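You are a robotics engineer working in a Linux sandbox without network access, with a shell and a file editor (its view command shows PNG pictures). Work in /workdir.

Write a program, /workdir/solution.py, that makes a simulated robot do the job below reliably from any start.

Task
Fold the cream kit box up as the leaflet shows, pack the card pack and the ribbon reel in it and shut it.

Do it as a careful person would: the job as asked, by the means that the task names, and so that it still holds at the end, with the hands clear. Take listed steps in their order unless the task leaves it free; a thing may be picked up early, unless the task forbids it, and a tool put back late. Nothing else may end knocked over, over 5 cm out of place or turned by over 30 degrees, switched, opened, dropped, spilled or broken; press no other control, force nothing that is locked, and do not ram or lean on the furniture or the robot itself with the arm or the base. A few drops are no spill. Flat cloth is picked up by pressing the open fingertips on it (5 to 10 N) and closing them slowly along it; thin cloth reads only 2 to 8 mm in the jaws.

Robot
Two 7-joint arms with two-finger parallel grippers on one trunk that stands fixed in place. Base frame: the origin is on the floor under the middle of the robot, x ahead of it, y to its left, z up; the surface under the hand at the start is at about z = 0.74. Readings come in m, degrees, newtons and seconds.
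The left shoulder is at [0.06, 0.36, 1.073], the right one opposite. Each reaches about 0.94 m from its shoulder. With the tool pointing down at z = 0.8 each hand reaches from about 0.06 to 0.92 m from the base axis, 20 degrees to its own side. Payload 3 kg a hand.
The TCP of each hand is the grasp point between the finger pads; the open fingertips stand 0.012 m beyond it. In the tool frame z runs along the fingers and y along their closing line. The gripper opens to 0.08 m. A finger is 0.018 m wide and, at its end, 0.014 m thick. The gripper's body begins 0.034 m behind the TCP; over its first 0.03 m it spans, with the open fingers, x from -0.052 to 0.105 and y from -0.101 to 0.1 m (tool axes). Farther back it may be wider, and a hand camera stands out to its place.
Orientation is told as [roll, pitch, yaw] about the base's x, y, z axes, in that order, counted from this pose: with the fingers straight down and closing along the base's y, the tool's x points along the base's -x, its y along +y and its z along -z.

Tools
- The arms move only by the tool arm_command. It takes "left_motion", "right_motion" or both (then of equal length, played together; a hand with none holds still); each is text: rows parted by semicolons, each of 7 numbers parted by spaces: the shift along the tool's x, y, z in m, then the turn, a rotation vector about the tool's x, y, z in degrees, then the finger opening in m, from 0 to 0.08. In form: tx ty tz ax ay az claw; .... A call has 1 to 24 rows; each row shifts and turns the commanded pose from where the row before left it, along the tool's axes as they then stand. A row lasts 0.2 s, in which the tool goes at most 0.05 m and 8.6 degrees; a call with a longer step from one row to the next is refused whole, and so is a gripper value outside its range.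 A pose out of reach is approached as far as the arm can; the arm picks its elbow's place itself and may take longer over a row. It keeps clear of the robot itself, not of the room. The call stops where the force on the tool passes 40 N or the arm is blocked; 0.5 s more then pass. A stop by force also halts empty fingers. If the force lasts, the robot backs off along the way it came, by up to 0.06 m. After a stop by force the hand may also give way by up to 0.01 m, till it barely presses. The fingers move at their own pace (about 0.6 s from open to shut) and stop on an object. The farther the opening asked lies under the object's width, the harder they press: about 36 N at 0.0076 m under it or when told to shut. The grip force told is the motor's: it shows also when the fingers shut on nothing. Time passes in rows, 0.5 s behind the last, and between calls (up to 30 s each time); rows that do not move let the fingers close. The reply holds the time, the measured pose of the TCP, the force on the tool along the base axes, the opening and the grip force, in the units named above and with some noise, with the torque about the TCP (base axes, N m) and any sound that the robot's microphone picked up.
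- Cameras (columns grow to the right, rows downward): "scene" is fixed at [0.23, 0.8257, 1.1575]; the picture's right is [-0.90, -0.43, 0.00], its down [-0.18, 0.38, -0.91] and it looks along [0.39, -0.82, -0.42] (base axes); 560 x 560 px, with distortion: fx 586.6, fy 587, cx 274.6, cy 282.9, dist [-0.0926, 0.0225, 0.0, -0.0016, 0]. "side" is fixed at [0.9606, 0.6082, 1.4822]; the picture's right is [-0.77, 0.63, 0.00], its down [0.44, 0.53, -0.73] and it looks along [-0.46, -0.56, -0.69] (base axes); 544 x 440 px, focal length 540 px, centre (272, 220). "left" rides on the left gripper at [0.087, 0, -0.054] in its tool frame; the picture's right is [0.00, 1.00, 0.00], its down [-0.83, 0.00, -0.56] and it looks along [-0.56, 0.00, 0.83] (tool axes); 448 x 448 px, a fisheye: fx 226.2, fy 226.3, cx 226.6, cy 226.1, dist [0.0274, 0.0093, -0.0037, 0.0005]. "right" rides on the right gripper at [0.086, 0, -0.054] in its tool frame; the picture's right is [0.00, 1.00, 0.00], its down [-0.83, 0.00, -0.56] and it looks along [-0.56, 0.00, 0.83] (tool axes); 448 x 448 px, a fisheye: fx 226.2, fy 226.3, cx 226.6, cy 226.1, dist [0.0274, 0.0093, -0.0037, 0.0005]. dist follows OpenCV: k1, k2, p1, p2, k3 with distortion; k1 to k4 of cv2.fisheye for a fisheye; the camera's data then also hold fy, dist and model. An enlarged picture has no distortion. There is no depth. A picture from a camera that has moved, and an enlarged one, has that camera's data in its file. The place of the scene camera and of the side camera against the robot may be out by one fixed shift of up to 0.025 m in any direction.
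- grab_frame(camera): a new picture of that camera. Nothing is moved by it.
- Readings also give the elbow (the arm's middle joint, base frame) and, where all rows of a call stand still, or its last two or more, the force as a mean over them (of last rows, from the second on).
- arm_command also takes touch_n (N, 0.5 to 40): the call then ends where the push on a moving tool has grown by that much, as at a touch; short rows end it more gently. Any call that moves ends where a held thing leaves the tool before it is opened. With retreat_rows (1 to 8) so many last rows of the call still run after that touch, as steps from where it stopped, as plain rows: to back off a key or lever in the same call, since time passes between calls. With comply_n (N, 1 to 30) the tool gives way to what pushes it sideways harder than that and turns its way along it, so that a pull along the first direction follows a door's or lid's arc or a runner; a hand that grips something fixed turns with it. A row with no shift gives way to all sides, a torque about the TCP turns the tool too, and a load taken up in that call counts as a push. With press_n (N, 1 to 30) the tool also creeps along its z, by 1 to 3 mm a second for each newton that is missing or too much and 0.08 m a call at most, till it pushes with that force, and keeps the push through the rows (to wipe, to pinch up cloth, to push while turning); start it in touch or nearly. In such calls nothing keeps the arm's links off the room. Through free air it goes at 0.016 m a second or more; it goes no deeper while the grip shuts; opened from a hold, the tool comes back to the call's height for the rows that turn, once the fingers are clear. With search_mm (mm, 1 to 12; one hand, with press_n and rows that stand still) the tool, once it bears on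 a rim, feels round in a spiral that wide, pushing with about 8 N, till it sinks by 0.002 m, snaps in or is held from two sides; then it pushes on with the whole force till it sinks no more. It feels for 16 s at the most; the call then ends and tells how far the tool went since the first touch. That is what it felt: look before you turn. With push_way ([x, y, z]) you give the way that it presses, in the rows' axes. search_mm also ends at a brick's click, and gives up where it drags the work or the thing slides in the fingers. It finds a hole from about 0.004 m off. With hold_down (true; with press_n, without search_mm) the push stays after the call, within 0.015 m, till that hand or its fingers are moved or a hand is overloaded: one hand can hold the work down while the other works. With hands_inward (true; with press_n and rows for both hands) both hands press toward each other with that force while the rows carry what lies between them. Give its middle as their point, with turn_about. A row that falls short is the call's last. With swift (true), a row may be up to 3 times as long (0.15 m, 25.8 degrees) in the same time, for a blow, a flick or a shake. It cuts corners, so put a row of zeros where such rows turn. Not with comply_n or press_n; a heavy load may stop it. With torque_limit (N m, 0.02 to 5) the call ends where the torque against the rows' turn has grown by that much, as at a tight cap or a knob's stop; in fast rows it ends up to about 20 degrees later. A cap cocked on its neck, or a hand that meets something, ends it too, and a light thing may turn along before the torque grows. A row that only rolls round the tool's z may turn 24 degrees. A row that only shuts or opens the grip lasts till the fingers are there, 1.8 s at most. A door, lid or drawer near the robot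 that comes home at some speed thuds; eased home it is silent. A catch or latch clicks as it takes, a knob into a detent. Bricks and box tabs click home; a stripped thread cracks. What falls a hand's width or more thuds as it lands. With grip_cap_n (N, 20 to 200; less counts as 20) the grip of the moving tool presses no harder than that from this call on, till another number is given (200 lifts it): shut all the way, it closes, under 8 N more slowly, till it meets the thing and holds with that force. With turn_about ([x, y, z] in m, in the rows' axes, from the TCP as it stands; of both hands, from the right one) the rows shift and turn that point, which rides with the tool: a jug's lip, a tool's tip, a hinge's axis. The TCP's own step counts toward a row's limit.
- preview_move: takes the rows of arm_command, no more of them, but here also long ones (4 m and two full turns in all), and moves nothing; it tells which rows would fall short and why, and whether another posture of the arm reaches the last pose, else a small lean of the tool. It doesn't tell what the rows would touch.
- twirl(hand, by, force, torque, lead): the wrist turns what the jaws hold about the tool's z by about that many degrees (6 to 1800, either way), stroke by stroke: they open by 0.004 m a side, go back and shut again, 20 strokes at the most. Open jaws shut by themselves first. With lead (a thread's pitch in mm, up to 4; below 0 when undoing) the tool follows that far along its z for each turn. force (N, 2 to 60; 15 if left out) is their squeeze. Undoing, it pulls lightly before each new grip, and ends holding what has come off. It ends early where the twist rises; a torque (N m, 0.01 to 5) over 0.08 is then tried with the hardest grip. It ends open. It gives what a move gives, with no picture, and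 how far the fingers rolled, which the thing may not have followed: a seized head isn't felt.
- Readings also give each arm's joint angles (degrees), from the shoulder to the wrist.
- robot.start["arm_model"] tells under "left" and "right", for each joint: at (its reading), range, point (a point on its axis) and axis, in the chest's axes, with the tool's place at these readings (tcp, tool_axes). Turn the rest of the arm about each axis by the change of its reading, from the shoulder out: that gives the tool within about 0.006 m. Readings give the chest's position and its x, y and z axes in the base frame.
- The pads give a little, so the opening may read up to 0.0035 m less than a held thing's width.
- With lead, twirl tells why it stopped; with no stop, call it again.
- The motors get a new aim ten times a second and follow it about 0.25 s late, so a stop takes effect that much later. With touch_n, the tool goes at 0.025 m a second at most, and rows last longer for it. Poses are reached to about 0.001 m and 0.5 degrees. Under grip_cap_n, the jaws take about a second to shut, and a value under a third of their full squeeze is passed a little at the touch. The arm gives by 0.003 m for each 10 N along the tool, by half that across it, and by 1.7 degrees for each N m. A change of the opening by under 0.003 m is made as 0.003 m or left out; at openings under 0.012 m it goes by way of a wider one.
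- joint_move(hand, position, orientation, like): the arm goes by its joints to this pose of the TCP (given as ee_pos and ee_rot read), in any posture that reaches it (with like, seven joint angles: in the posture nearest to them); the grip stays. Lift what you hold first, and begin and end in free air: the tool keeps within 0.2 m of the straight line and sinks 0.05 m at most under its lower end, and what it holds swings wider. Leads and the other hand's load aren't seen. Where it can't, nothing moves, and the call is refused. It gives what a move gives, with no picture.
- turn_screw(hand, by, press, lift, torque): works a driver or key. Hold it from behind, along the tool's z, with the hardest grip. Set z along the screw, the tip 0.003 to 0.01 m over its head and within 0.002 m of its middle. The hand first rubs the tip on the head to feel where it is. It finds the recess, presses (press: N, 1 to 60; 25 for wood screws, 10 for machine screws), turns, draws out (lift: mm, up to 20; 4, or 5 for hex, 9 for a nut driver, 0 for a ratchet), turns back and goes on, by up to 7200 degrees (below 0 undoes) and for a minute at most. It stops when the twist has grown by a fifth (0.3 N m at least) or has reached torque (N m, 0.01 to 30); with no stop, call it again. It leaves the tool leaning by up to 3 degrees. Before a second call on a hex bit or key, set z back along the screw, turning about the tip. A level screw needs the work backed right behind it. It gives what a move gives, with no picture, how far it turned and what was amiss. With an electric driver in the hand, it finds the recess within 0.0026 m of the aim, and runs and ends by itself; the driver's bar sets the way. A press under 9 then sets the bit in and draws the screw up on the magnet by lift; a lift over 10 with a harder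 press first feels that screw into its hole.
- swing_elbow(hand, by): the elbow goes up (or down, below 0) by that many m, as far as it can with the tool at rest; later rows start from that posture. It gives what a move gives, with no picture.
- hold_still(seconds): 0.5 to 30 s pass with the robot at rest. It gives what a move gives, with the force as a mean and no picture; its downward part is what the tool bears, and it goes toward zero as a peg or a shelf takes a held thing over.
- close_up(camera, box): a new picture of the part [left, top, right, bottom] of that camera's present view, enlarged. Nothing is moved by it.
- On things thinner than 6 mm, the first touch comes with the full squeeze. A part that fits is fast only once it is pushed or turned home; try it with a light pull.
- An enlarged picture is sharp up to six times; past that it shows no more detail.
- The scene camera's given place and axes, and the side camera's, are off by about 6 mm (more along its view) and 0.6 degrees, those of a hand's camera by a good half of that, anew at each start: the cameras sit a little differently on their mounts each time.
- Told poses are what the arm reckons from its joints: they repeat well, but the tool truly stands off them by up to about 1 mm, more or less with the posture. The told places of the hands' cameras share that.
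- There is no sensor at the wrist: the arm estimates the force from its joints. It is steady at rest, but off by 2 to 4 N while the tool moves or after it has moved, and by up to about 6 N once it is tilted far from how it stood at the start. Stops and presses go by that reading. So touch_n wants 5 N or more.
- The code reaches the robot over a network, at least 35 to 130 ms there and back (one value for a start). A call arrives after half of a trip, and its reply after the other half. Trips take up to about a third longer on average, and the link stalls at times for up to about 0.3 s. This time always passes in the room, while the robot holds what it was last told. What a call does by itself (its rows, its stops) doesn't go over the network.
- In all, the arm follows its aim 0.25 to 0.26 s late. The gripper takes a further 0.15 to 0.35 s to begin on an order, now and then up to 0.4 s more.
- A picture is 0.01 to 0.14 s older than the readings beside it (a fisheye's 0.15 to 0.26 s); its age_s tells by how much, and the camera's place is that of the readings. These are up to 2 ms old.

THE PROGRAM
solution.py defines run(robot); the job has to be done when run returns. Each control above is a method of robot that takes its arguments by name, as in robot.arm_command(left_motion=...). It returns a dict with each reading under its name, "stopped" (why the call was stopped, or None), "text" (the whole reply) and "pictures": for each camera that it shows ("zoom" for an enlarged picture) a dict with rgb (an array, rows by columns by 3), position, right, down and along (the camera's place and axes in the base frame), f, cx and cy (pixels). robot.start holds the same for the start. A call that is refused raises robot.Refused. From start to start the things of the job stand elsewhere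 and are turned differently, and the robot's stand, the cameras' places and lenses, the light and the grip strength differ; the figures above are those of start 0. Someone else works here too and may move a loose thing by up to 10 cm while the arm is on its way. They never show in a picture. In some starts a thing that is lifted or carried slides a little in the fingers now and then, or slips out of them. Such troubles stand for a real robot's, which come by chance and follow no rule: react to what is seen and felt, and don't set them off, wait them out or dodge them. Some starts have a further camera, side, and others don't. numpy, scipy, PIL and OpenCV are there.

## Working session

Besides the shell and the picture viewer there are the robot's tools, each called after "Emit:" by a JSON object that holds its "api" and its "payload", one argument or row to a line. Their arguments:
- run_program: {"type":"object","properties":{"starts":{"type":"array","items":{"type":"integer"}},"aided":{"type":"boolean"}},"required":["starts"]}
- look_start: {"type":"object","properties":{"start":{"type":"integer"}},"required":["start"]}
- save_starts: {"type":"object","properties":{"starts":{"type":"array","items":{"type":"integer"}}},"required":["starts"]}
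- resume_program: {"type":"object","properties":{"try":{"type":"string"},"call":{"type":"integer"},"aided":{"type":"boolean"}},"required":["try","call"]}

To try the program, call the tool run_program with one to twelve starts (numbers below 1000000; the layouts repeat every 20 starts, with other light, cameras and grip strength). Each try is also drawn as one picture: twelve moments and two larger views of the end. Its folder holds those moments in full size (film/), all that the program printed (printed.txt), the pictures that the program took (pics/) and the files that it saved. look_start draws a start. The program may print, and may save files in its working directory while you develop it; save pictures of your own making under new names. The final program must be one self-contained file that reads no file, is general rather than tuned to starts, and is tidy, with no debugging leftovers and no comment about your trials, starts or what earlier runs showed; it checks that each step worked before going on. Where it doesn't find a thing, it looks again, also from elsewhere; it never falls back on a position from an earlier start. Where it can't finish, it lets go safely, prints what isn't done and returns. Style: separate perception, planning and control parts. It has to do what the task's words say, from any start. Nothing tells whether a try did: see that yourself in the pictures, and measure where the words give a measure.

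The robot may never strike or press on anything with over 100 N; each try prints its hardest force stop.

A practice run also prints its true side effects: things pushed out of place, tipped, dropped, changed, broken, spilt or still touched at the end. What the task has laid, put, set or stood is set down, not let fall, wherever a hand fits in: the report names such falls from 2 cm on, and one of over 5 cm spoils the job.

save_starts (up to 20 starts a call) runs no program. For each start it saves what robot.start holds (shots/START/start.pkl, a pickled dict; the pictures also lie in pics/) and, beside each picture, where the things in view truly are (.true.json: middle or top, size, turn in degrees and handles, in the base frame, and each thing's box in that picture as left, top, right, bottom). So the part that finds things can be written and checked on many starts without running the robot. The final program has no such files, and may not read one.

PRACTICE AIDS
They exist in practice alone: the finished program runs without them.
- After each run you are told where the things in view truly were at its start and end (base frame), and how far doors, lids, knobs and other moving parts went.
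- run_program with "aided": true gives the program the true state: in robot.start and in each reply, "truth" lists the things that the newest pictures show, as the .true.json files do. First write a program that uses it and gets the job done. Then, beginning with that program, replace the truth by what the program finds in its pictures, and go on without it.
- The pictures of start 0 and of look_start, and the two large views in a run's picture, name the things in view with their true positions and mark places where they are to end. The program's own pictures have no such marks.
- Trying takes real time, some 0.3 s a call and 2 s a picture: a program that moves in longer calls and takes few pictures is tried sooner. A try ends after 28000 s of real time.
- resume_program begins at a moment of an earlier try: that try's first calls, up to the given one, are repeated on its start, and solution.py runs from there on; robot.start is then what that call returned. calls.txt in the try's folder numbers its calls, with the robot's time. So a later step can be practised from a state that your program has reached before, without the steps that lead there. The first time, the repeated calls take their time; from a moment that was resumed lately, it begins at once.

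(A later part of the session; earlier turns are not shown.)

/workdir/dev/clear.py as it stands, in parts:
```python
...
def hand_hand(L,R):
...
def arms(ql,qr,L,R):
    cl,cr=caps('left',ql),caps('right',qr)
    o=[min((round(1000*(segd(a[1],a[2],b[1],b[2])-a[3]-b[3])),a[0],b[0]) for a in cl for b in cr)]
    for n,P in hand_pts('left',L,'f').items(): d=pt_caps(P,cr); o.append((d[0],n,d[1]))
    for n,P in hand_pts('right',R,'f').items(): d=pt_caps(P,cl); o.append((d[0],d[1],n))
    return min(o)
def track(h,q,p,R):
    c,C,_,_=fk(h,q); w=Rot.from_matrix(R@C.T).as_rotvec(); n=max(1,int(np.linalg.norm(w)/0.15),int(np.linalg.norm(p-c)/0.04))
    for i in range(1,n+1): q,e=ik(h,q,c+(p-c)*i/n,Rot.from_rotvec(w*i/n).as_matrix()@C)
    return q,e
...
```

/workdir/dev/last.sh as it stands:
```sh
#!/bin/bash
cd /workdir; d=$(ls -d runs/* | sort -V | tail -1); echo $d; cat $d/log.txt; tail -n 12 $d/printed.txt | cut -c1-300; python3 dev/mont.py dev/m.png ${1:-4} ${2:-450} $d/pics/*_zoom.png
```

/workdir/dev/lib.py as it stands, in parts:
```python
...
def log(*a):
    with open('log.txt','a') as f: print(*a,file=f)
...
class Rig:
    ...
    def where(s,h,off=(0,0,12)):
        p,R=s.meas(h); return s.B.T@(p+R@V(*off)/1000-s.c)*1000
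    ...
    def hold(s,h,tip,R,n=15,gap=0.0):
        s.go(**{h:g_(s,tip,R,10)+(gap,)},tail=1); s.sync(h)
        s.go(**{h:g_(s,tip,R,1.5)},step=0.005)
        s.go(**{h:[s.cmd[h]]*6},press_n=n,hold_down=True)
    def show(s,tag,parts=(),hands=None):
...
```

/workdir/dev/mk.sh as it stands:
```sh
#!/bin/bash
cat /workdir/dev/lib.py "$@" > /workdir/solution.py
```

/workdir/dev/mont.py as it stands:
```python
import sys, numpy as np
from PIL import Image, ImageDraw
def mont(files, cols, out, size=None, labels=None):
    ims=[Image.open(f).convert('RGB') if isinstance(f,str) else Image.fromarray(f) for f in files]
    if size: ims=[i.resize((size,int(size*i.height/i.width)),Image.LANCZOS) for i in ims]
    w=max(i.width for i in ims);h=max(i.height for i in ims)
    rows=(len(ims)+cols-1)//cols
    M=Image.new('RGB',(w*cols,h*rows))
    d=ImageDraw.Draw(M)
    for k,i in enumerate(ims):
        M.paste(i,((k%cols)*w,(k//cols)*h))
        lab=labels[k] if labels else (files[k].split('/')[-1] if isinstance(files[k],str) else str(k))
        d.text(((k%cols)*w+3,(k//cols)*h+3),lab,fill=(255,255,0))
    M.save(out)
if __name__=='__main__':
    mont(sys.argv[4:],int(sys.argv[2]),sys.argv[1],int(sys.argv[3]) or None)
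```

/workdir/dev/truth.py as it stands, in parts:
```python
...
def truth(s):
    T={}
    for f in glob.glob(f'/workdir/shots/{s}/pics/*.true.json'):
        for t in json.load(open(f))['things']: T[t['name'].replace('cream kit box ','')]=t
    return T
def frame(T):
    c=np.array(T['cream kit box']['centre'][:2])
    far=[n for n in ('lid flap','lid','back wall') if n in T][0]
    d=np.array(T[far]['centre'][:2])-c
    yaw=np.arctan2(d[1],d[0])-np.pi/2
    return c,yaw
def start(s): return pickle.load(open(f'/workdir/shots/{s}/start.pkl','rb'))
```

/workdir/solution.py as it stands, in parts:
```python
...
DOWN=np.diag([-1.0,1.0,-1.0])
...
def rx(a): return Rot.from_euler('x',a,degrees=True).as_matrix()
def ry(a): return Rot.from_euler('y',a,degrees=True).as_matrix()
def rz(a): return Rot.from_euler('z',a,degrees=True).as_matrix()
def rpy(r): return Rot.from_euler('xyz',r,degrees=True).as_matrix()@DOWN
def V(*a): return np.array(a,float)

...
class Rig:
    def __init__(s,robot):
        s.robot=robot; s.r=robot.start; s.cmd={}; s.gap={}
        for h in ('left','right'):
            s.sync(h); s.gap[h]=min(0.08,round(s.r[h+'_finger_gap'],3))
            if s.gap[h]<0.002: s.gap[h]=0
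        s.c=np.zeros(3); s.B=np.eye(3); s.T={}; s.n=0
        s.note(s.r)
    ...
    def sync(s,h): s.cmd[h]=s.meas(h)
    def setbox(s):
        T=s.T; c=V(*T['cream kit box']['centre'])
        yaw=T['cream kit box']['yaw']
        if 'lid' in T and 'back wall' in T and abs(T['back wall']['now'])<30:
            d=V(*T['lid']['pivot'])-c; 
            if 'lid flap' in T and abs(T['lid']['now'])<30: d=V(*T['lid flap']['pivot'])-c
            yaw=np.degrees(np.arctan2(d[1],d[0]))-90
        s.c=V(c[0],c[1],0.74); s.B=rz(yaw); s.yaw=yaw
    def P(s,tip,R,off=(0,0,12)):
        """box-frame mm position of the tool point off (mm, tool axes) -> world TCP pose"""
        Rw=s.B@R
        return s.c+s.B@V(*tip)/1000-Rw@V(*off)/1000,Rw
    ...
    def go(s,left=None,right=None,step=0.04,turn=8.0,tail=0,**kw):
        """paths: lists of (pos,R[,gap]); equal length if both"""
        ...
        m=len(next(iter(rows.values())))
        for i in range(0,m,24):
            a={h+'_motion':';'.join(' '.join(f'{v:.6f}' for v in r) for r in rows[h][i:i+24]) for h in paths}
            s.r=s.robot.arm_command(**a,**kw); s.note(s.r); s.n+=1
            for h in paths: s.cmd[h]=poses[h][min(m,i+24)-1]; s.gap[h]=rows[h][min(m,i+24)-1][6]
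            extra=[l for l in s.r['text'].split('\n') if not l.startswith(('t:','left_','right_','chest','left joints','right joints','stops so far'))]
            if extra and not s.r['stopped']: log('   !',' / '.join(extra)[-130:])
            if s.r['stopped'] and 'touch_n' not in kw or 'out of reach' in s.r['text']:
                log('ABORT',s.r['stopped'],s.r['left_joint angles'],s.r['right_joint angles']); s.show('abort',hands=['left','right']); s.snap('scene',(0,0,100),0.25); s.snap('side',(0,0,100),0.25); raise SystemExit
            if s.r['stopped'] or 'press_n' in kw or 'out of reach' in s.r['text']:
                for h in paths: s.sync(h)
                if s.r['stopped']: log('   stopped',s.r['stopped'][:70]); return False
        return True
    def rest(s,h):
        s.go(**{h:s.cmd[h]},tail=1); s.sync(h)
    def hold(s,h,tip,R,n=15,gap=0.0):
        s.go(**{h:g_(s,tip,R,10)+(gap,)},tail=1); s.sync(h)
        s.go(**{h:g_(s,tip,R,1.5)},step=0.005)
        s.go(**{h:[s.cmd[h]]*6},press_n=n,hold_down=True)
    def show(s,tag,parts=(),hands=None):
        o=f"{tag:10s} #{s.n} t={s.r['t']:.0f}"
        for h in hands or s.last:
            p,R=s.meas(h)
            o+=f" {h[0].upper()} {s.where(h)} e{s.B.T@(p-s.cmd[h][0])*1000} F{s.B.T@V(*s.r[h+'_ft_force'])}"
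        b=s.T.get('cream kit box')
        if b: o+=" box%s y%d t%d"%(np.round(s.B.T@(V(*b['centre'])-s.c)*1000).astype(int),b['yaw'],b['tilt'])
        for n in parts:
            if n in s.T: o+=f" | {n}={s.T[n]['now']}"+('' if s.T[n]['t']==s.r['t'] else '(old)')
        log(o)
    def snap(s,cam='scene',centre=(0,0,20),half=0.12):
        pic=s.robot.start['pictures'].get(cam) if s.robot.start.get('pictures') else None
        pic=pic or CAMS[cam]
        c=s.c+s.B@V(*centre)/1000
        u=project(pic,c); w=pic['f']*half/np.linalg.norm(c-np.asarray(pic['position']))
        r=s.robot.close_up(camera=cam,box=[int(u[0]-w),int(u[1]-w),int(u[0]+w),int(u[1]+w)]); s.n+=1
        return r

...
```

```bash
cd /workdir; cat > dev/dry.py <<'E'
"""dry run of solution.py: kinematics and clearances only"""
import sys, os, json
sys.path.insert(0,'/workdir/dev')
from clear import *
class Fake:
    class Refused(Exception): pass
    def __init__(s,start,pose=None):
        s.start=dict(TR.start(start)); T=TR.truth(start)
        if pose is not None:
            c0,y0=TR.frame(T); c0=V(*c0,0); Rr=rz(pose[2]-np.degrees(y0)); c1=V(pose[0],pose[1],0)
            for t in T.values():
                if t['name'].startswith('cream'):
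                    for k in ('centre','pivot'):
                        if k in t: t[k]=list(Rr@(V(*t[k])-c0)+c1)
        s.start['truth']=list(T.values())
        s.q={h:np.array(s.start[h+'_joint angles'],float) for h in ('left','right')}
        s.p={h:(V(*s.start[h+'_ee_pos']),rpy(s.start[h+'_ee_rot']),0.08) for h in s.q}
        for h in s.q: s.q[h],_=track(h,s.q[h],*s.p[h][:2])
        s.t=0; s.reset()
    def reset(s): s.hh=(999,); s.aa=(999,); s.err=0; s.lim=(999,)
    def reply(s):
        r={'t':s.t,'stopped':None,'text':''}
        for h in s.q:
            p,R,g=s.p[h]; r[h+'_ee_pos']=list(p); r[h+'_ee_rot']=list(Rot.from_matrix(R@DOWN).as_euler('xyz',degrees=True))
            r[h+'_ft_force']=[0,0,0]; r[h+'_ft_torque']=[0,0,0]; r[h+'_finger_gap']=g; r[h+'_joint angles']=list(s.q[h]); r[h+'_gripper_force']=0
        return r
    def arm_command(s,left_motion=None,right_motion=None,**kw):
        M={h:[[float(v) for v in r.split()] for r in m.split(';')] for h,m in (('left',left_motion),('right',right_motion)) if m}
        n=len(next(iter(M.values()))); assert n<=24
        for i in range(n):
            for h,m in M.items():
                p,R,g=s.p[h]; r=m[i]
                s.p[h]=(p+R@V(*r[:3]),R@Rot.from_rotvec(r[3:6],degrees=True).as_matrix(),r[6])
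                s.q[h],e=track(h,s.q[h],*s.p[h][:2]); s.err=max(s.err,e)
                lo,hi=np.array(AM[h]['range']).T; d=np.minimum(s.q[h]-lo,hi-s.q[h]); s.lim=min(s.lim,(round(d.min()),h[0],int(d.argmin())+1))
            s.t+=0.2
            if i%3==2 or i==n-1:
                if np.linalg.norm(s.p['left'][0]-s.p['right'][0])<0.3: s.hh=min(s.hh,hand_hand(s.p['left'],s.p['right']))
                s.aa=min(s.aa,arms(s.q['left'],s.q['right'],s.p['left'],s.p['right']))
        s.t+=0.5
        return s.reply()
    def hold_still(s,seconds): s.t+=seconds; return s.reply()
    def close_up(s,**k): return s.reply()
    def grab_frame(s,**k): return s.reply()
if __name__=='__main__':
    pose=[float(v) for v in sys.argv[2:5]] or None
    F=Fake(int(sys.argv[1]),pose); G={}
    exec(open('/workdir/solution.py').read(),G)
    G['log']=lambda *a:None
    def show(s,tag,*a,**k):
        print(f'{tag:12s} t={F.t:.0f} hands{F.hh} arms{F.aa} lim{F.lim} err{F.err*1000:.0f}'); F.reset()
    G['Rig'].show=show; G['Rig'].snap=lambda *a,**k:None
    G['run'](F)
E
cat > dev/e5.py <<'E'
def side(g,sg,Y=35,top=160):
    name='left side' if sg<0 else 'right side'
    RR=ry(sg*4)@rz(90)@DOWN; off=(0,-sg*40,12)
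    def pad(u,z): return g.P((sg*(86.5+u),Y,z),RR,off)+(0.08,)
    def arc(th,r,drop):
        t=np.radians(th); return pad(r*np.cos(t)+1.5*np.sin(t),max(0.6,1.5+r*np.sin(t)-1.5*np.cos(t)+0.6-drop))
    g.go(right=[pad(60,90),pad(60,15)],tail=1); g.sync('right')
    g.go(right=pad(57,0.6),step=0.01,tail=2); g.show('down',[name])
    g.go(right=arc(0,49.5,0),step=0.002,tail=2); g.show('touch',[name])
    g.go(right=[arc(t,49.5+t*0.02,0) for t in range(2,21,2)],tail=2); g.show('20',[name,'back wall','lid'])
    g.go(right=[arc(t,49.5+t*0.03,0) for t in range(22,41,2)],tail=2); g.show('40',[name,'back wall','lid'])
    g.go(right=[pad(58,30),pad(58,3)],step=0.01,tail=1); g.show('rel',[name])
    g.go(right=[arc(t,53,max(0,12-(t-10)*0.1)) for t in range(10,61,4)],step=0.01,tail=2); g.show('60',[name,'back wall','lid'])
    g.go(right=[pad(15,42),pad(1.5,42)],step=0.01,tail=2); g.show('90',[name])
    t0=90
    for t1 in (120,140,150,160,168):
        g.go(right=[arc(t,42,0) for t in np.linspace(t0,t1,8)],step=0.01,tail=2); g.show(f'o{t1}',[name])
        if t1==168: g.snap('scene',(0,0,40),0.2)
        g.go(right=[arc(t,42,0) for t in np.linspace(t1,90,6)]+[pad(40,42)],step=0.02,tail=2); g.show('rel',[name])
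    g.go(right=pad(40,90),tail=1)
def run(robot):
    g=Rig(robot); g.setbox()
    RL=rx(-20)@rz(-90)@DOWN
    g.go(left=g.P((0,175,120),RL)+(0.08,),right=g.P((-100,-20,200),rz(90)@DOWN)+(0.08,))
    g.hold('left',(0,150,6),RL,28,gap=0.08); g.show('hold'); g.setbox()
    side(g,-1)
    g.setbox()
    side(g,1)
    robot.hold_still(seconds=25); g.rest('right'); g.show('+25s',['left side','right side'])
    g.snap('scene',(0,0,40),0.2)
E
bash dev/mk.sh dev/e5.py; time python3 dev/dry.py 16
```

```text
hold         t=7 hands(129, 'block', 'block') arms(58, 'w6', 'block') lim(26, 'r', 4) err0
down         t=10 hands(55, 'block', 'bar') arms(22, 'w6', 'l7') lim(41, 'r', 4) err0
touch        t=12 hands(53, 'pilot', 'block') arms(19, 'w6', 'l7') lim(48, 'r', 4) err0
20           t=15 hands(50, 'pilot', 'block') arms(17, 'w6', 'l7') lim(49, 'r', 4) err0
40           t=17 hands(49, 'pilot', 'block') arms(14, 'w6', 'l7') lim(48, 'r', 4) err0
rel          t=19 hands(56, 'block', 'bar') arms(22, 'w6', 'l7') lim(46, 'r', 4) err0
60           t=23 hands(40, 'block', 'block') arms(10, 'w6', 'l7') lim(49, 'r', 4) err0
90           t=24 hands(40, 'block', 'block') arms(6, 'w6', 'l7') lim(51, 'r', 4) err0
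o120         t=27 hands(38, 'block', 'block') arms(7, 'w6', 'l7') lim(55, 'r', 4) err0
rel          t=29 hands(39, 'block', 'block') arms(6, 'w6', 'l7') lim(49, 'r', 4) err0
o140         t=32 hands(35, 'block', 'block') arms(7, 'w6', 'l7') lim(50, 'r', 4) err0
rel          t=35 hands(38, 'block', 'block') arms(6, 'w6', 'l7') lim(49, 'r', 4) err0
o150         t=38 hands(33, 'block', 'block') arms(7, 'w6', 'l7') lim(50, 'r', 4) err0
rel          t=41 hands(37, 'block', 'block') arms(7, 'w6', 'l7') lim(49, 'r', 4) err0
o160         t=44 hands(33, 'block', 'block') arms(7, 'w6', 'l7') lim(50, 'r', 4) err0
rel          t=46 hands(36, 'block', 'block') arms(6, 'w6', 'l7') lim(49, 'r', 4) err0
o168         t=49 hands(33, 'block', 'block') arms(7, 'w6', 'l7') lim(50, 'r', 4) err0
rel          t=52 hands(35, 'block', 'block') arms(6, 'w6', 'l7') lim(49, 'r', 4) err0
down         t=56 hands(55, 'block', 'bar') arms(11, 'w6', 'pilot') lim(42, 'r', 2) err0
touch        t=58 hands(55, 'block', 'bar') arms(21, 'w6', 'w6') lim(42, 'r', 2) err0
20           t=61 hands(56, 'block', 'bar') arms(19, 'w6', 'w6') lim(43, 'r', 2) err0
40           t=64 hands(50, 'block', 'block') arms(18, 'w6', 'w6') lim(45, 'r', 2) err0
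rel          t=66 hands(56, 'block', 'bar') arms(24, 'w6', 'w6') lim(42, 'r', 2) err0
60           t=69 hands(40, 'block', 'block') arms(15, 'w6', 'w6') lim(42, 'r', 2) err0
90           t=71 hands(40, 'block', 'block') arms(12, 'w6', 'w6') lim(51, 'r', 2) err0
o120         t=73 hands(38, 'block', 'block') arms(12, 'w6', 'w6') lim(54, 'r', 2) err0
rel          t=76 hands(39, 'block', 'block') arms(12, 'w6', 'w6') lim(49, 'r', 2) err0
o140         t=79 hands(35, 'block', 'block') arms(13, 'w6', 'w6') lim(50, 'r', 2) err0
rel          t=81 hands(38, 'block', 'block') arms(13, 'w6', 'w6') lim(49, 'r', 2) err0
o150         t=84 hands(33, 'block', 'block') arms(13, 'w6', 'w6') lim(50, 'r', 2) err0
rel          t=87 hands(37, 'block', 'block') arms(12, 'w6', 'w6') lim(49, 'r', 2) err0
o160         t=90 hands(33, 'block', 'block') arms(13, 'w6', 'w6') lim(50, 'r', 2) err0
rel          t=93 hands(36, 'block', 'block') arms(12, 'w6', 'w6') lim(49, 'r', 2) err0
o168         t=96 hands(33, 'block', 'block') arms(13, 'w6', 'w6') lim(50, 'r', 2) err0
rel          t=98 hands(35, 'block', 'block') arms(12, 'w6', 'w6') lim(49, 'r', 2) err0
+25s         t=125 hands(56, 'block', 'block') arms(36, 'fore2', 'w6') lim(51, 'r', 2) err0
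real	0m1.740s
user	0m1.792s
sys	0m0.052s
```

```bash
cd /workdir; sed -i 's/RL=rx(-20)@rz(-90)@DOWN/RL=rx(-32)@rz(90)@DOWN/; s/(0,175,120)/(0,185,120)/; s/(0,150,6)/(0,150,8)/' dev/e5.py; bash dev/mk.sh dev/e5.py; python3 dev/dry.py 16 | awk 'NR<9||NR==16||NR==20||NR==26||NR==34'
```

```text
hold         t=7 hands(99, 'cam', 'block') arms(107, 'w6', 'block') lim(26, 'r', 4) err0
down         t=10 hands(34, 'cam', 'pilot') arms(71, 'w6', 'pilot') lim(41, 'r', 4) err0
touch        t=12 hands(32, 'cam', 'pilot') arms(70, 'cam', 'l7') lim(48, 'r', 4) err0
20           t=15 hands(32, 'cam', 'pilot') arms(71, 'cam', 'l7') lim(49, 'r', 4) err0
40           t=18 hands(30, 'cam', 'pilot') arms(71, 'w6', 'l7') lim(48, 'r', 4) err0
rel          t=19 hands(34, 'cam', 'pilot') arms(77, 'cam', 'l7') lim(46, 'r', 4) err0
60           t=23 hands(28, 'cam', 'pilot') arms(65, 'w6', 'l7') lim(49, 'r', 4) err0
90           t=25 hands(20, 'cam', 'block') arms(52, 'w6', 'l7') lim(51, 'r', 4) err0
rel          t=46 hands(10, 'cam', 'block') arms(41, 'cam', 'l7') lim(49, 'r', 4) err0
touch        t=58 hands(41, 'cam', 'bar') arms(39, 'w6', 'w6') lim(42, 'r', 2) err0
o120         t=73 hands(10, 'cam', 'block') arms(46, 'cam', 'l7') lim(54, 'r', 2) err0
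o168         t=96 hands(10, 'cam', 'block') arms(26, 'cam', 'l7') lim(50, 'r', 2) err0
```

```bash
cd /workdir; python3 - <<'E'
s=open('dev/lib.py').read()
s=s.replace("""        s.go(**{h:[s.cmd[h]]*6},press_n=n,hold_down=True)""","""        s.go(**{h:[s.cmd[h]]*6},press_n=n,hold_down=True,push_way=list(s.cmd[h][1].T@V(0,0,-1)))""")
open('dev/lib.py','w').write(s)
E
sed -i 's/(0,150,8)/(0,160,8)/' dev/e5.py; bash dev/mk.sh dev/e5.py
```

```text
(no output)
```

Emit:
{"api": "run_program", "payload": {
  "starts": [16],
  "aided": true
}}

```text
start 16: the program ran to its end; ended at 129 s after 47 calls; force stops 0; side effects: kitbox lid is still touched; picture: runs/010_start16/film.png
truly, at the start (base frame, m): cream kit box middle [0.537, 0.017, 0.741], turned 4.0 degrees; card pack middle [0.539, -0.259, 0.756], turned -85.0 degrees; cream kit box inside top [0.536, 0.019, 0.743], turned 4.0 degrees; ribbon reel middle [0.669, -0.255, 0.756], turned -88.0 degrees; cream kit box right back ear middle [0.643, 0.117, 0.741], turned to 0.0 degrees (shut 90.0, open 0.0); cream kit box right lid wing middle [0.625, 0.208, 0.741], turned to 0.0 degrees (shut 90.0, open 0.0); cream kit box right side middle [0.649, 0.025, 0.741], turned to -0.0 degrees (shut 90.0, open 0.0); cream kit box back wall middle [0.53, 0.11, 0.741], turned to -0.0 degrees (shut 90.0, open 0.0); cream kit box lid middle [0.524, 0.198, 0.741], turned to -0.0 degrees (shut 90.0, open 0.0); leaflet middle [0.888, -0.013, 0.873], turned -93.0 degrees; cream kit box right front ear middle [0.656, -0.067, 0.741], turned to -0.0 degrees (shut 90.0, open 0.0); cream kit box lid flap middle [0.519, 0.281, 0.741], turned to 0.0 degrees (shut 90.0, open 0.0); goods board middle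 [0.609, -0.257, 0.744], turned -88.0 degrees; cream kit box left back ear middle [0.417, 0.102, 0.741], turned to 0.0 degrees (shut 90.0, open 0.0); cream kit box front wall middle [0.543, -0.076, 0.741], turned to -0.0 degrees (shut 90.0, open 0.0); cream kit box left lid wing middle [0.423, 0.194, 0.741], turned to 0.0 degrees (shut 90.0, open 0.0)
truly, at the end (base frame, m): cream kit box middle [0.539, 0.018, 0.742], turned 4.0 degrees; card pack middle [0.539, -0.259, 0.756], turned -85.0 degrees; cream kit box inside top [0.538, 0.019, 0.743], turned 4.0 degrees; ribbon reel middle [0.669, -0.255, 0.756], turned -88.0 degrees; cream kit box lid middle [0.526, 0.199, 0.741], turned to 0.1 degrees (shut 90.0, open 0.0); cream kit box back wall middle [0.532, 0.111, 0.741], turned to -0.1 degrees (shut 90.0, open 0.0); cream kit box lid flap middle [0.52, 0.282, 0.741], turned to 0.1 degrees (shut 90.0, open 0.0); cream kit box right lid wing middle [0.627, 0.209, 0.742], turned to 0.3 degrees (shut 90.0, open 0.0); cream kit box left lid wing middle [0.424, 0.194, 0.742], turned to 0.3 degrees (shut 90.0, open 0.0); cream kit box right side middle [0.651, 0.026, 0.742], turned to 0.5 degrees (shut 90.0, open 0.0); cream kit box right back ear middle [0.645, 0.118, 0.742], turned to 0.1 degrees (shut 90.0, open 0.0); cream kit box left back ear middle [0.419, 0.102, 0.742], turned to 0.0 degrees (shut 90.0, open 0.0); cream kit box right front ear middle [0.658, -0.067, 0.742], turned to -0.0 degrees (shut 90.0, open 0.0); cream kit box front wall middle [0.545, -0.075, 0.742], turned to -0.0 degrees (shut 90.0, open 0.0); cream kit box left side middle [0.426, 0.01, 0.742], turned to 0.3 degrees (shut 90.0, open 0.0); cream kit box wall top middle [0.547, -0.105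, 0.742], turned to -0.0 degrees (shut 90.0, open 0.0)
truly, parts that move: cream kit box right back ear turns from 90 (shut) to 0 (open) degrees: 0 at the start, 0 to 0.1 on the way, 0.1 at the end; cream kit box right lid wing turns from 90 (shut) to 0 (open) degrees: 0 at the start, 0 to 0.3 on the way, 0.3 at the end; cream kit box right side turns from 90 (shut) to 0 (open) degrees: -0 at the start, -0 to 1.4 on the way, 0.5 at the end; cream kit box back wall turns from 90 (shut) to 0 (open) degrees: -0 at the start, -0.1 to -0 on the way, -0.1 at the end; cream kit box lid turns from 90 (shut) to 0 (open) degrees: -0 at the start, -0 to 0.1 on the way, 0.1 at the end; cream kit box right front ear turns from 90 (shut) to 0 (open) degrees: -0 at the start, -0 to -0 on the way, -0 at the end; cream kit box lid flap turns from 90 (shut) to 0 (open) degrees: 0 at the start, 0 to 0.1 on the way, 0.1 at the end; cream kit box left back ear turns from 90 (shut) to 0 (open) degrees: 0 at the start, 0 to 0.1 on the way, 0 at the end
```

```bash
cd /workdir; bash dev/last.sh 3 450 | cut -c1-190
```

```text
runs/010_start16
hold       #4 t=7 L [  0.  159.6   7.3] e[0. 0. 0.] F[-10.3   3.3  28.2] box[0 0 1] y4 t0
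down       #6 t=11 R [-103.8   34.6    3.6] e[-0.2 -0.4  0.2] F[-0.7 -1.3  2.7] box[0 0 2] y4 t0 | left side=0.0
touch      #7 t=12 R [-97.9  34.8   3.4] e[-1.8 -0.2  0. ] F[-7.3 -2.5  3.3] box[1 1 2] y4 t0 | left side=-0.0
20         #8 t=15 R [-93.7  34.7  20.4] e[ 0.3 -0.3 -0.1] F[-0.1 -0.2  0.6] box[2 1 2] y4 t0 | left side=0.2 | back wall=-0.0 | lid=0.1
40         #9 t=18 R [-85.7  35.   36.4] e[ 0.7 -0.   0.1] F[-0.8 -0.   1. ] box[2 1 2] y4 t0 | left side=0.2 | back wall=-0.0 | lid=0.1
rel        #10 t=20 R [-104.1   34.8    6.4] e[ 0.5 -0.2  0.6] F[ 0.6  0.8 -0.7] box[2 1 2] y4 t0 | left side=0.2
60         #11 t=24 R [-75.1  34.8  42.4] e[ 0.8 -0.2  0.6] F[-0.1 -1.2 -0.3] box[2 1 2] y4 t0 | left side=0.4 | back wall=-0.0 | lid=0.1
90         #12 t=25 R [-47.6  35.3  45.1] e[0.5 0.3 0.3] F[-0.6 -1.7  1. ] box[2 1 2] y4 t0 | left side=0.4
o120       #13 t=28 R [-26.3  35.2  42.2] e[0.6 0.2 0.2] F[ 0.  -1.3  0.7] box[2 1 2] y4 t0 | left side=0.3
rel        #14 t=30 R [-86.   34.8  45.3] e[ 0.6 -0.2  0.5] F[ 0.2 -0.4  2. ] box[2 1 2] y4 t0 | left side=0.3
o140       #15 t=34 R [-14.9  34.8  33.3] e[ 0.5 -0.2  0.3] F[-2.  -0.2  0.1] box[2 1 2] y4 t0 | left side=0.3
rel        #16 t=36 R [-86.   34.6  45.2] e[ 0.6 -0.4  0.4] F[-0.1  0.9 -0.2] box[2 1 2] y4 t0 | left side=0.3
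o150       #17 t=39 R [-11.2  35.1  27.7] e[-0.3  0.1  0.5] F[-2.3 -0.7  0.1] box[2 1 2] y4 t0 | left side=0.3
rel        #18 t=42 R [-86.8  34.7  45.1] e[-0.2 -0.3  0.3] F[0.6 1.1 0.7] box[2 1 2] y4 t0 | left side=0.3
o160       #19 t=45 R [-7.5 34.7 21. ] e[ 0.2 -0.3  0.4] F[ 0.6 -0.1 -0.3] box[2 1 2] y4 t0 | left side=0.3
rel        #20 t=48 R [-87.2  34.9  45.3] e[-0.5 -0.1  0.5] F[ 1.2  0.6 -0.3] box[2 1 2] y4 t0 | left side=0.3
o168       #21 t=51 R [-6.3 35.5 15.9] e[-0.5  0.5  0.8] F[ 0.2 -0.7  2.3] box[2 1 2] y4 t0 | left side=0.3
rel        #23 t=54 R [-87.   34.4  46. ] e[-0.4 -0.6  1.2] F[-0.6  0.7 -0.3] box[2 1 2] y4 t0 | left side=0.3
down       #26 t=58 R [103.5  35.    3.5] e[-0.   0.1  0.1] F[ 0.1 -1.5  1.4] box[0 0 2] y4 t0 | right side=-0.0
touch      #27 t=60 R [99.  34.5  5.7] e[ 2.8 -0.5  2.3] F[ 6.  -0.8  1.5] box[0 0 2] y4 t0 | right side=1.4
20         #28 t=63 R [94.4 34.6 20.7] e[ 0.4 -0.4  0.2] F[1.1 0.5 1.2] box[0 0 2] y4 t0 | right side=0.4 | back wall=-0.1 | lid=0.1
40         #29 t=66 R [86.4 35.2 36.7] e[0.  0.2 0.4] F[-1.3  0.6  0. ] box[0 0 2] y4 t0 | right side=0.4 | back wall=-0.1 | lid=0.1
rel        #30 t=68 R [104.3  34.9   5.8] e[-0.3 -0.1  0. ] F[-1.1 -1.8  0.9] box[0 0 2] y4 t0 | right side=0.4
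60         #31 t=71 R [76.  34.8 42.5] e[ 0.1 -0.2  0.7] F[ 0.6 -0.8 -0.5] box[0 0 2] y4 t0 | right side=0.5 | back wall=-0.1 | lid=0.1
90         #32 t=73 R [47.6 34.5 45.2] e[-0.4 -0.5  0.4] F[ 1.6 -1.  -0.7] box[0 0 2] y4 t0 | right side=0.5
o120       #33 t=76 R [26.6 35.1 42.9] e[-0.2  0.2  0.9] F[-0.6 -2.8 -0.4] box[0 0 2] y4 t0 | right side=0.5
rel        #34 t=78 R [86.9 34.9 45.5] e[ 0.3 -0.1  0.7] F[-0.7 -1.9 -1.6] box[0 0 2] y4 t0 | right side=0.5
o140       #35 t=81 R [15.6 35.2 33.7] e[0.2 0.2 0.7] F[0.6 0.5 0.9] box[0 0 2] y4 t0 | right side=0.5
rel        #36 t=84 R [86.4 34.9 45.3] e[-0.2 -0.1  0.5] F[-0.6  0.  -1.5] box[0 0 2] y4 t0 | right side=0.5
o150       #37 t=87 R [11.4 35.4 28. ] e[0.4 0.4 0.8] F[-0.1 -0.6 -1.6] box[0 0 2] y4 t0 | right side=0.5
rel        #38 t=90 R [86.8 34.7 45.1] e[ 0.2 -0.3  0.3] F[-3.3 -0.3  0.3] box[0 0 2] y4 t0 | right side=0.5
o160       #39 t=93 R [ 8.3 34.4 21.6] e[ 0.7 -0.6  1. ] F[ 0.9 -0.7  1.1] box[0 0 2] y4 t0 | right side=0.5
rel        #40 t=95 R [86.9 35.4 45.6] e[0.3 0.4 0.8] F[-1.1 -1.4 -0.9] box[0 0 2] y4 t0 | right side=0.5
o168       #41 t=98 R [ 6.9 35.2 16.4] e[1.1 0.2 1.3] F[-0.8 -1.3  1.8] box[0 0 2] y4 t0 | right side=0.5
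rel        #43 t=101 R [87.  35.  45.9] e[ 0.4 -0.   1.1] F[-1.2 -1.   1.2] box[0 0 2] y4 t0 | right side=0.5
+25s       #45 t=129 R [87.2 35.3 93.7] e[0. 0. 0.] F[ 1.5 -0.7 -0.8] box[0 0 2] y4 t0 | left side=0.3 | right side=0.5
```

```bash
cd /workdir; cat > dev/e6.py <<'E'
def side(g,sg,Y=35,tilt=4,z0=0.6,zc=0.0,N=10):
    name='left side' if sg<0 else 'right side'
    RR=ry(sg*tilt)@rz(90)@DOWN; off=(0,-sg*40,12)
    def pad(u,z): return g.P((sg*(86.5+u),Y,z),RR,off)+(0.08,)
    def show(tag):
        w=g.where('right',off); F=g.B.T@V(*g.r['right_ft_force']); T=g.B.T@V(*g.r['right_ft_torque']); b=g.B.T@(V(*g.T[name]['pivot'])-g.c)*1000
        log(f"{tag:9s} u={abs(w[0])-86.5:.1f} z={w[2]:.1f} F{F} hinge={b[0]:.0f} ang={g.T[name]['now']} L{g.B.T@V(*g.r['left_ft_force'])}")
    log('---',name,tilt,z0,zc)
    g.go(right=[pad(60,60),pad(60,15)],tail=1)
    g.go(right=pad(56,z0),step=0.01,tail=2); show('down')
    u=54.5; z=z0
    for i in range(8):
        u-=1.5; z-=zc*(i>0); g.go(right=pad(u,z),tail=2); show(f'in {u}')
        if sg*(g.B.T@V(*g.r['right_ft_force']))[0]>N: break
    for i in range(6):
        z+=1.5 if i<4 else 4; g.go(right=pad(u-(i>3)*0.7*(i-3),z),tail=2); show(f'up {z:.1f}')
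    g.go(right=[pad(60,z),pad(60,40)],tail=1)
def run(robot):
    g=Rig(robot); g.setbox()
    RL=rx(-32)@rz(90)@DOWN
    g.go(left=g.P((0,185,120),RL)+(0.08,),right=g.P((-100,-20,200),rz(90)@DOWN)+(0.08,))
    g.hold('left',(0,160,8),RL,28,gap=0.08); g.show('hold'); g.setbox()
    side(g,-1,Y=45)
    g.setbox()
    side(g,1,Y=45,zc=1.0)
    g.setbox()
    side(g,1,Y=45,tilt=2.8,z0=-0.5,zc=1.0)
E
bash dev/mk.sh dev/e6.py
```

```text
(no output)
```

Emit:
{"api": "run_program", "payload": {
  "starts": [16],
  "aided": true
}}

```text
start 16: the program ran to its end; ended at 60 s after 47 calls; force stops 0; side effects: kitbox lid is still touched; picture: runs/011_start16/film.png
truly, at the start (base frame, m): cream kit box middle [0.537, 0.017, 0.741], turned 4.0 degrees; card pack middle [0.539, -0.259, 0.756], turned -85.0 degrees; cream kit box inside top [0.536, 0.019, 0.743], turned 4.0 degrees; ribbon reel middle [0.669, -0.255, 0.756], turned -88.0 degrees; cream kit box right back ear middle [0.643, 0.117, 0.741], turned to 0.0 degrees (shut 90.0, open 0.0); cream kit box right lid wing middle [0.625, 0.208, 0.741], turned to 0.0 degrees (shut 90.0, open 0.0); cream kit box right side middle [0.649, 0.025, 0.741], turned to -0.0 degrees (shut 90.0, open 0.0); cream kit box back wall middle [0.53, 0.11, 0.741], turned to -0.0 degrees (shut 90.0, open 0.0); cream kit box lid middle [0.524, 0.198, 0.741], turned to -0.0 degrees (shut 90.0, open 0.0); leaflet middle [0.888, -0.013, 0.873], turned -93.0 degrees; cream kit box right front ear middle [0.656, -0.067, 0.741], turned to -0.0 degrees (shut 90.0, open 0.0); cream kit box lid flap middle [0.519, 0.281, 0.741], turned to 0.0 degrees (shut 90.0, open 0.0); goods board middle [0.609, -0.257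, 0.744], turned -88.0 degrees; cream kit box left back ear middle [0.417, 0.102, 0.741], turned to 0.0 degrees (shut 90.0, open 0.0); cream kit box front wall middle [0.543, -0.076, 0.741], turned to -0.0 degrees (shut 90.0, open 0.0); cream kit box left lid wing middle [0.423, 0.194, 0.741], turned to 0.0 degrees (shut 90.0, open 0.0)
truly, at the end (base frame, m): cream kit box middle [0.535, 0.017, 0.742], turned 3.0 degrees; card pack middle [0.539, -0.259, 0.756], turned -85.0 degrees; cream kit box inside top [0.534, 0.019, 0.743], turned 3.0 degrees; ribbon reel middle [0.669, -0.255, 0.756], turned -88.0 degrees; cream kit box lid middle [0.525, 0.198, 0.741], turned to 0.1 degrees (shut 90.0, open 0.0); cream kit box right side middle [0.648, 0.023, 0.742], turned to -0.0 degrees (shut 90.0, open 0.0); cream kit box right back ear middle [0.642, 0.116, 0.742], turned to 0.1 degrees (shut 90.0, open 0.0); cream kit box back wall middle [0.53, 0.11, 0.741], turned to -0.1 degrees (shut 90.0, open 0.0); cream kit box lid flap middle [0.521, 0.282, 0.741], turned to 0.1 degrees (shut 90.0, open 0.0); cream kit box right lid wing middle [0.626, 0.207, 0.742], turned to 0.2 degrees (shut 90.0, open 0.0); cream kit box left lid wing middle [0.423, 0.196, 0.742], turned to 0.3 degrees (shut 90.0, open 0.0); cream kit box left back ear middle [0.417, 0.104, 0.742], turned to 0.0 degrees (shut 90.0, open 0.0); cream kit box right front ear middle [0.652, -0.069, 0.742], turned to 0.0 degrees (shut 90.0, open 0.0); cream kit box front wall middle [0.539, -0.076, 0.742], turned to -0.1 degrees (shut 90.0, open 0.0); cream kit box left side middle [0.421, 0.011, 0.742], turned to 0.0 degrees (shut 90.0, open 0.0); cream kit box wall top middle [0.541, -0.106, 0.742], turned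 to 0.0 degrees (shut 90.0, open 0.0)
truly, parts that move: cream kit box right back ear turns from 90 (shut) to 0 (open) degrees: 0 at the start, 0 to 0.1 on the way, 0.1 at the end; cream kit box right lid wing turns from 90 (shut) to 0 (open) degrees: 0 at the start, 0 to 0.2 on the way, 0.2 at the end; cream kit box right side turns from 90 (shut) to 0 (open) degrees: -0 at the start, -0.1 to 12.5 on the way, -0 at the end; cream kit box back wall turns from 90 (shut) to 0 (open) degrees: -0 at the start, -0.5 to -0 on the way, -0.1 at the end; cream kit box lid turns from 90 (shut) to 0 (open) degrees: -0 at the start, -0 to 1.4 on the way, 0.1 at the end; cream kit box right front ear turns from 90 (shut) to 0 (open) degrees: -0 at the start, -0 to -0 on the way, 0 at the end; cream kit box lid flap turns from 90 (shut) to 0 (open) degrees: 0 at the start, 0 to 0.1 on the way, 0.1 at the end; cream kit box left back ear turns from 90 (shut) to 0 (open) degrees: 0 at the start, 0 to 0 on the way, 0 at the end
```

```bash
cd /workdir; cat $(ls -d runs/* | sort -V | tail -1)/log.txt | cut -c1-190
```

```text
hold       #4 t=7 L [  0.  159.6   7.3] e[0. 0. 0.] F[-10.3   3.3  28.2] box[0 0 1] y4 t0
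--- left side 4 0.6 0.0
down      u=56.7 z=1.3 F[ 0.4 -0.9  1.8] hinge=-87 ang=0.0 L[-9.9  3.  28. ]
in 53.0   u=53.6 z=1.1 F[-2.1 -0.4  1.9] hinge=-87 ang=0.0 L[-9.8  3.  28. ]
in 51.5   u=52.8 z=0.8 F[-4.4 -0.6  2.4] hinge=-87 ang=0.0 L[-9.7  2.9 27.9]
in 50.0   u=52.0 z=1.0 F[-6.1 -1.4  1.1] hinge=-86 ang=0.0 L[-7.9  2.6 27.3]
in 48.5   u=51.2 z=1.0 F[-7.3 -0.9  2. ] hinge=-85 ang=0.0 L[-5.9  2.4 26.5]
in 47.0   u=50.4 z=0.7 F[-10.1  -2.3   1.1] hinge=-84 ang=-0.0 L[-5.1  1.5 26.5]
up 2.1    u=49.9 z=0.7 F[-7.2 -2.9 -1.4] hinge=-83 ang=0.1 L[-3.6  1.6 26.4]
up 3.6    u=49.8 z=2.2 F[-5.9 -2.1 -1.8] hinge=-83 ang=1.7 L[-3.6  1.6 26.4]
up 5.1    u=49.5 z=4.4 F[-7.7 -2.9 -2.2] hinge=-83 ang=3.8 L[-3.6  1.6 26.4]
up 6.6    u=49.5 z=5.2 F[-6.3 -2.6 -2.2] hinge=-83 ang=4.7 L[-3.5  1.5 26.4]
up 10.6   u=49.0 z=9.8 F[-7.4  0.7 -1.8] hinge=-83 ang=7.9 L[-3.2  1.5 26.3]
up 14.6   u=45.5 z=14.8 F[-0.1 -0.6 -0.9] hinge=-83 ang=-0.1 L[-3.6  1.7 26.8]
--- right side 4 0.6 1.0
down      u=56.5 z=1.4 F[ 0.  -2.2  1.3] hinge=86 ang=-0.0 L[-3.3  0.2 26.8]
in 53.0   u=53.1 z=1.4 F[-0.2  0.3 -1.2] hinge=86 ang=0.4 L[-3.3  0.5 26.8]
in 51.5   u=52.9 z=1.2 F[ 3.   1.1 -1.4] hinge=86 ang=0.2 L[-3.4  0.4 26.9]
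in 50.0   u=52.6 z=0.6 F[ 5.6  1.7 -0.4] hinge=86 ang=-0.1 L[-3.6  0.4 27. ]
in 48.5   u=52.2 z=0.7 F[7.2 2.3 1.2] hinge=86 ang=-0.1 L[-3.8  0.6 27.1]
in 47.0   u=52.0 z=0.7 F[9.3 1.1 3.1] hinge=85 ang=-0.1 L[-4.   0.5 27.5]
in 45.5   u=51.4 z=0.8 F[10.4 -0.2  3.5] hinge=85 ang=-0.0 L[-4.8  0.8 27.2]
up -2.9   u=50.6 z=0.7 F[9.2 0.3 0.7] hinge=84 ang=-0.0 L[-5.3  1.5 27.6]
up -1.4   u=50.4 z=0.7 F[ 9.3 -1.1 -1.3] hinge=83 ang=-0.0 L[-5.6  1.7 27.8]
up 0.1    u=49.9 z=2.6 F[ 9.4 -0.8 -0.6] hinge=83 ang=1.8 L[-5.9  1.9 27.9]
up 1.6    u=49.8 z=3.4 F[ 8.6 -1.   0. ] hinge=83 ang=2.9 L[-6.5  3.2 28. ]
up 5.6    u=49.3 z=8.1 F[11.4 -1.5 -1.5] hinge=83 ang=8.0 L[-6.5  3.2 28.2]
up 9.6    u=48.8 z=11.5 F[11.4 -1.3 -1.9] hinge=83 ang=11.9 L[-6.5  3.1 28.1]
--- right side 2.8 -0.5 1.0
down      u=56.6 z=0.3 F[-0.1 -0.7  3.1] hinge=87 ang=-0.0 L[-5.9  2.7 27.6]
in 53.0   u=53.6 z=0.2 F[ 0.6 -4.3  2.9] hinge=87 ang=-0.0 L[-5.9  2.9 27.7]
in 51.5   u=53.1 z=0.4 F[ 3.2 -3.   1.7] hinge=87 ang=-0.0 L[-5.9  2.8 27.7]
in 50.0   u=53.0 z=0.4 F[ 6.1 -1.9  2. ] hinge=87 ang=-0.0 L[-6.1  2.9 27.8]
in 48.5   u=52.9 z=0.3 F[ 8.5 -1.   2.2] hinge=87 ang=-0.0 L[-6.1  2.9 27.8]
in 47.0   u=52.8 z=0.1 F[11.  -0.3  2.5] hinge=86 ang=-0.0 L[-6.6  2.9 28.1]
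up -3.0   u=52.7 z=0.1 F[10.2 -0.6  1.6] hinge=86 ang=-0.0 L[-6.6  2.9 28.1]
up -1.5   u=51.8 z=0.9 F[11.  -1.5 -0.5] hinge=85 ang=0.8 L[-6.7  2.8 28.3]
up 0.0    u=51.8 z=1.6 F[10.7 -1.4 -0.8] hinge=85 ang=1.3 L[-6.8  2.9 28.3]
up 1.5    u=51.7 z=2.9 F[ 9.9 -1.4 -2.3] hinge=85 ang=2.9 L[-6.7  2.8 28.3]
up 5.5    u=51.2 z=6.9 F[12.1 -1.9 -1. ] hinge=85 ang=7.3 L[-7.   2.9 28.5]
up 9.5    u=50.2 z=12.0 F[10.4 -2.7 -0.8] hinge=85 ang=12.5 L[-7.1  2.8 28.4]
```

```bash
cd /workdir; cat > dev/e7.py <<'E'
def side(g,sg,Y=45,tilt=3.2,N=10,r=53):
    name='left side' if sg<0 else 'right side'
    RR=ry(sg*tilt)@rz(90)@DOWN; off=(0,-sg*40,12)
    def pad(u,z): return g.P((sg*(86.5+u),Y,z),RR,off)+(0.08,)
    def state():
        w=g.where('right',off); F=g.B.T@V(*g.r['right_ft_force']); return V(sg*w[0]-86.5,w[2]),V(sg*F[0],F[2])
    def show(tag):
        w,F=state(); b=g.B.T@(V(*g.T[name]['pivot'])-g.c)*1000
        log(f"{tag:9s} uz={w} F{F} hinge={b[0]:.0f} ang={g.T[name]['now']} back={g.T['back wall']['now']} lid={g.T['lid']['now']} L{g.B.T@V(*g.r['left_ft_force'])}")
    def arc(th,r):
        t=np.radians(th); return V(r*np.cos(t)+1.5*np.sin(t),1.5+r*np.sin(t)-1.5*np.cos(t))
    log('---',name)
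    g.go(right=[pad(60,70),pad(60,15)],tail=1)
    c=V(56,0.0); g.go(right=pad(*c),step=0.01,tail=2); show('down'); w0,F0=state()
    for i in range(10):
        w,F=state(); 
        if F[0]-F0[0]>N: break
        c=c+V(-2 if i else -3.5,-1.0*(F[0]-F0[0]>1.5 or i==1)*(F[1]<4))
        g.go(right=pad(*c),tail=2)
    show('in'); w,F=state(); o=V(w[0]-r,w[1]); d=c-w; t0=0
    for t1 in (8,16,26,38):
        g.go(right=[pad(*(o+arc(t,r)+d)) for t in np.linspace(t0,t1,5)[1:]],tail=2); show(f'up {t1}'); t0=t1
        w,F=state(); t=np.radians(t1); rad=V(np.cos(t),np.sin(t))
        d=d+V(1,0.5)*np.clip((F@rad-N*(1-t1/80))*0.4,-2,2)
    g.go(right=[pad(58,30),pad(58,3)],step=0.01,tail=1); show('rel')
    g.go(right=[pad(*(arc(t,53)-V(0,max(0,10-(t-10)*0.1)))) for t in range(14,61,4)],step=0.01,tail=2); show('60')
    g.go(right=[pad(15,42),pad(1.5,42)],step=0.01,tail=2); show('90')
    t0=90
    for t1 in (120,140,155,168):
        g.go(right=[pad(*arc(t,42)) for t in np.linspace(t0,t1,8)],step=0.01,tail=2); show(f'o{t1}')
        if t1==168: g.snap('scene',(0,0,40),0.2)
        g.go(right=[pad(*arc(t,42)) for t in np.linspace(t1,90,6)]+[pad(40,42)],step=0.02,tail=2); show('rel')
    g.go(right=pad(40,90),tail=1)
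def run(robot):
    g=Rig(robot); g.setbox()
    RL=rx(-32)@rz(90)@DOWN
    g.go(left=g.P((0,185,120),RL)+(0.08,),right=g.P((-100,-20,200),rz(90)@DOWN)+(0.08,))
    g.hold('left',(0,160,8),RL,28,gap=0.08); g.show('hold'); g.setbox()
    side(g,-1,Y=38)
    g.setbox()
    side(g,1,Y=38)
    robot.hold_still(seconds=25); g.rest('right'); g.show('+25s',['left side','right side'])
    g.snap('scene',(0,0,40),0.2)
E
bash dev/mk.sh dev/e7.py
```

```text
(no output)
```

Emit:
{"api": "run_program", "payload": {
  "starts": [16],
  "aided": true
}}

```text
start 16: the program ran to its end; ended at 126 s after 53 calls; force stops 0; side effects: kitbox lid is still touched; picture: runs/012_start16/film.png
truly, at the start (base frame, m): cream kit box middle [0.537, 0.017, 0.741], turned 4.0 degrees; card pack middle [0.539, -0.259, 0.756], turned -85.0 degrees; cream kit box inside top [0.536, 0.019, 0.743], turned 4.0 degrees; ribbon reel middle [0.669, -0.255, 0.756], turned -88.0 degrees; cream kit box right back ear middle [0.643, 0.117, 0.741], turned to 0.0 degrees (shut 90.0, open 0.0); cream kit box right lid wing middle [0.625, 0.208, 0.741], turned to 0.0 degrees (shut 90.0, open 0.0); cream kit box right side middle [0.649, 0.025, 0.741], turned to -0.0 degrees (shut 90.0, open 0.0); cream kit box back wall middle [0.53, 0.11, 0.741], turned to -0.0 degrees (shut 90.0, open 0.0); cream kit box lid middle [0.524, 0.198, 0.741], turned to -0.0 degrees (shut 90.0, open 0.0); leaflet middle [0.888, -0.013, 0.873], turned -93.0 degrees; cream kit box right front ear middle [0.656, -0.067, 0.741], turned to -0.0 degrees (shut 90.0, open 0.0); cream kit box lid flap middle [0.519, 0.281, 0.741], turned to 0.0 degrees (shut 90.0, open 0.0); goods board middle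 [0.609, -0.257, 0.744], turned -88.0 degrees; cream kit box left back ear middle [0.417, 0.102, 0.741], turned to 0.0 degrees (shut 90.0, open 0.0); cream kit box front wall middle [0.543, -0.076, 0.741], turned to -0.0 degrees (shut 90.0, open 0.0); cream kit box left lid wing middle [0.423, 0.194, 0.741], turned to 0.0 degrees (shut 90.0, open 0.0)
truly, at the end (base frame, m): cream kit box middle [0.537, 0.018, 0.742], turned 4.0 degrees; card pack middle [0.539, -0.259, 0.756], turned -85.0 degrees; cream kit box inside top [0.537, 0.02, 0.743], turned 4.0 degrees; ribbon reel middle [0.669, -0.255, 0.756], turned -88.0 degrees; cream kit box lid middle [0.526, 0.199, 0.741], turned to 0.2 degrees (shut 90.0, open 0.0); cream kit box back wall middle [0.531, 0.111, 0.742], turned to -0.2 degrees (shut 90.0, open 0.0); cream kit box lid flap middle [0.521, 0.282, 0.741], turned to 0.1 degrees (shut 90.0, open 0.0); cream kit box right lid wing middle [0.627, 0.208, 0.742], turned to 0.3 degrees (shut 90.0, open 0.0); cream kit box left lid wing middle [0.424, 0.196, 0.742], turned to 0.3 degrees (shut 90.0, open 0.0); cream kit box right side middle [0.65, 0.025, 0.742], turned to -0.1 degrees (shut 90.0, open 0.0); cream kit box right back ear middle [0.644, 0.117, 0.742], turned to 0.1 degrees (shut 90.0, open 0.0); cream kit box left back ear middle [0.419, 0.103, 0.742], turned to 0.3 degrees (shut 90.0, open 0.0); cream kit box right front ear middle [0.656, -0.067, 0.742], turned to -0.0 degrees (shut 90.0, open 0.0); cream kit box front wall middle [0.543, -0.075, 0.742], turned to -0.1 degrees (shut 90.0, open 0.0); cream kit box left side middle [0.424, 0.011, 0.742], turned to -0.1 degrees (shut 90.0, open 0.0); cream kit box wall top middle [0.545, -0.105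, 0.742], turned to 0.0 degrees (shut 90.0, open 0.0)
truly, parts that move: cream kit box right back ear turns from 90 (shut) to 0 (open) degrees: 0 at the start, 0 to 0.1 on the way, 0.1 at the end; cream kit box right lid wing turns from 90 (shut) to 0 (open) degrees: 0 at the start, 0 to 0.3 on the way, 0.3 at the end; cream kit box right side turns from 90 (shut) to 0 (open) degrees: -0 at the start, -0.2 to 10 on the way, -0.1 at the end; cream kit box back wall turns from 90 (shut) to 0 (open) degrees: -0 at the start, -0.6 to -0 on the way, -0.2 at the end; cream kit box lid turns from 90 (shut) to 0 (open) degrees: -0 at the start, -0 to 1.9 on the way, 0.2 at the end; cream kit box right front ear turns from 90 (shut) to 0 (open) degrees: -0 at the start, -0 to -0 on the way, -0 at the end; cream kit box lid flap turns from 90 (shut) to 0 (open) degrees: 0 at the start, 0 to 0.1 on the way, 0.1 at the end; cream kit box left back ear turns from 90 (shut) to 0 (open) degrees: 0 at the start, 0 to 0.3 on the way, 0.3 at the end
```

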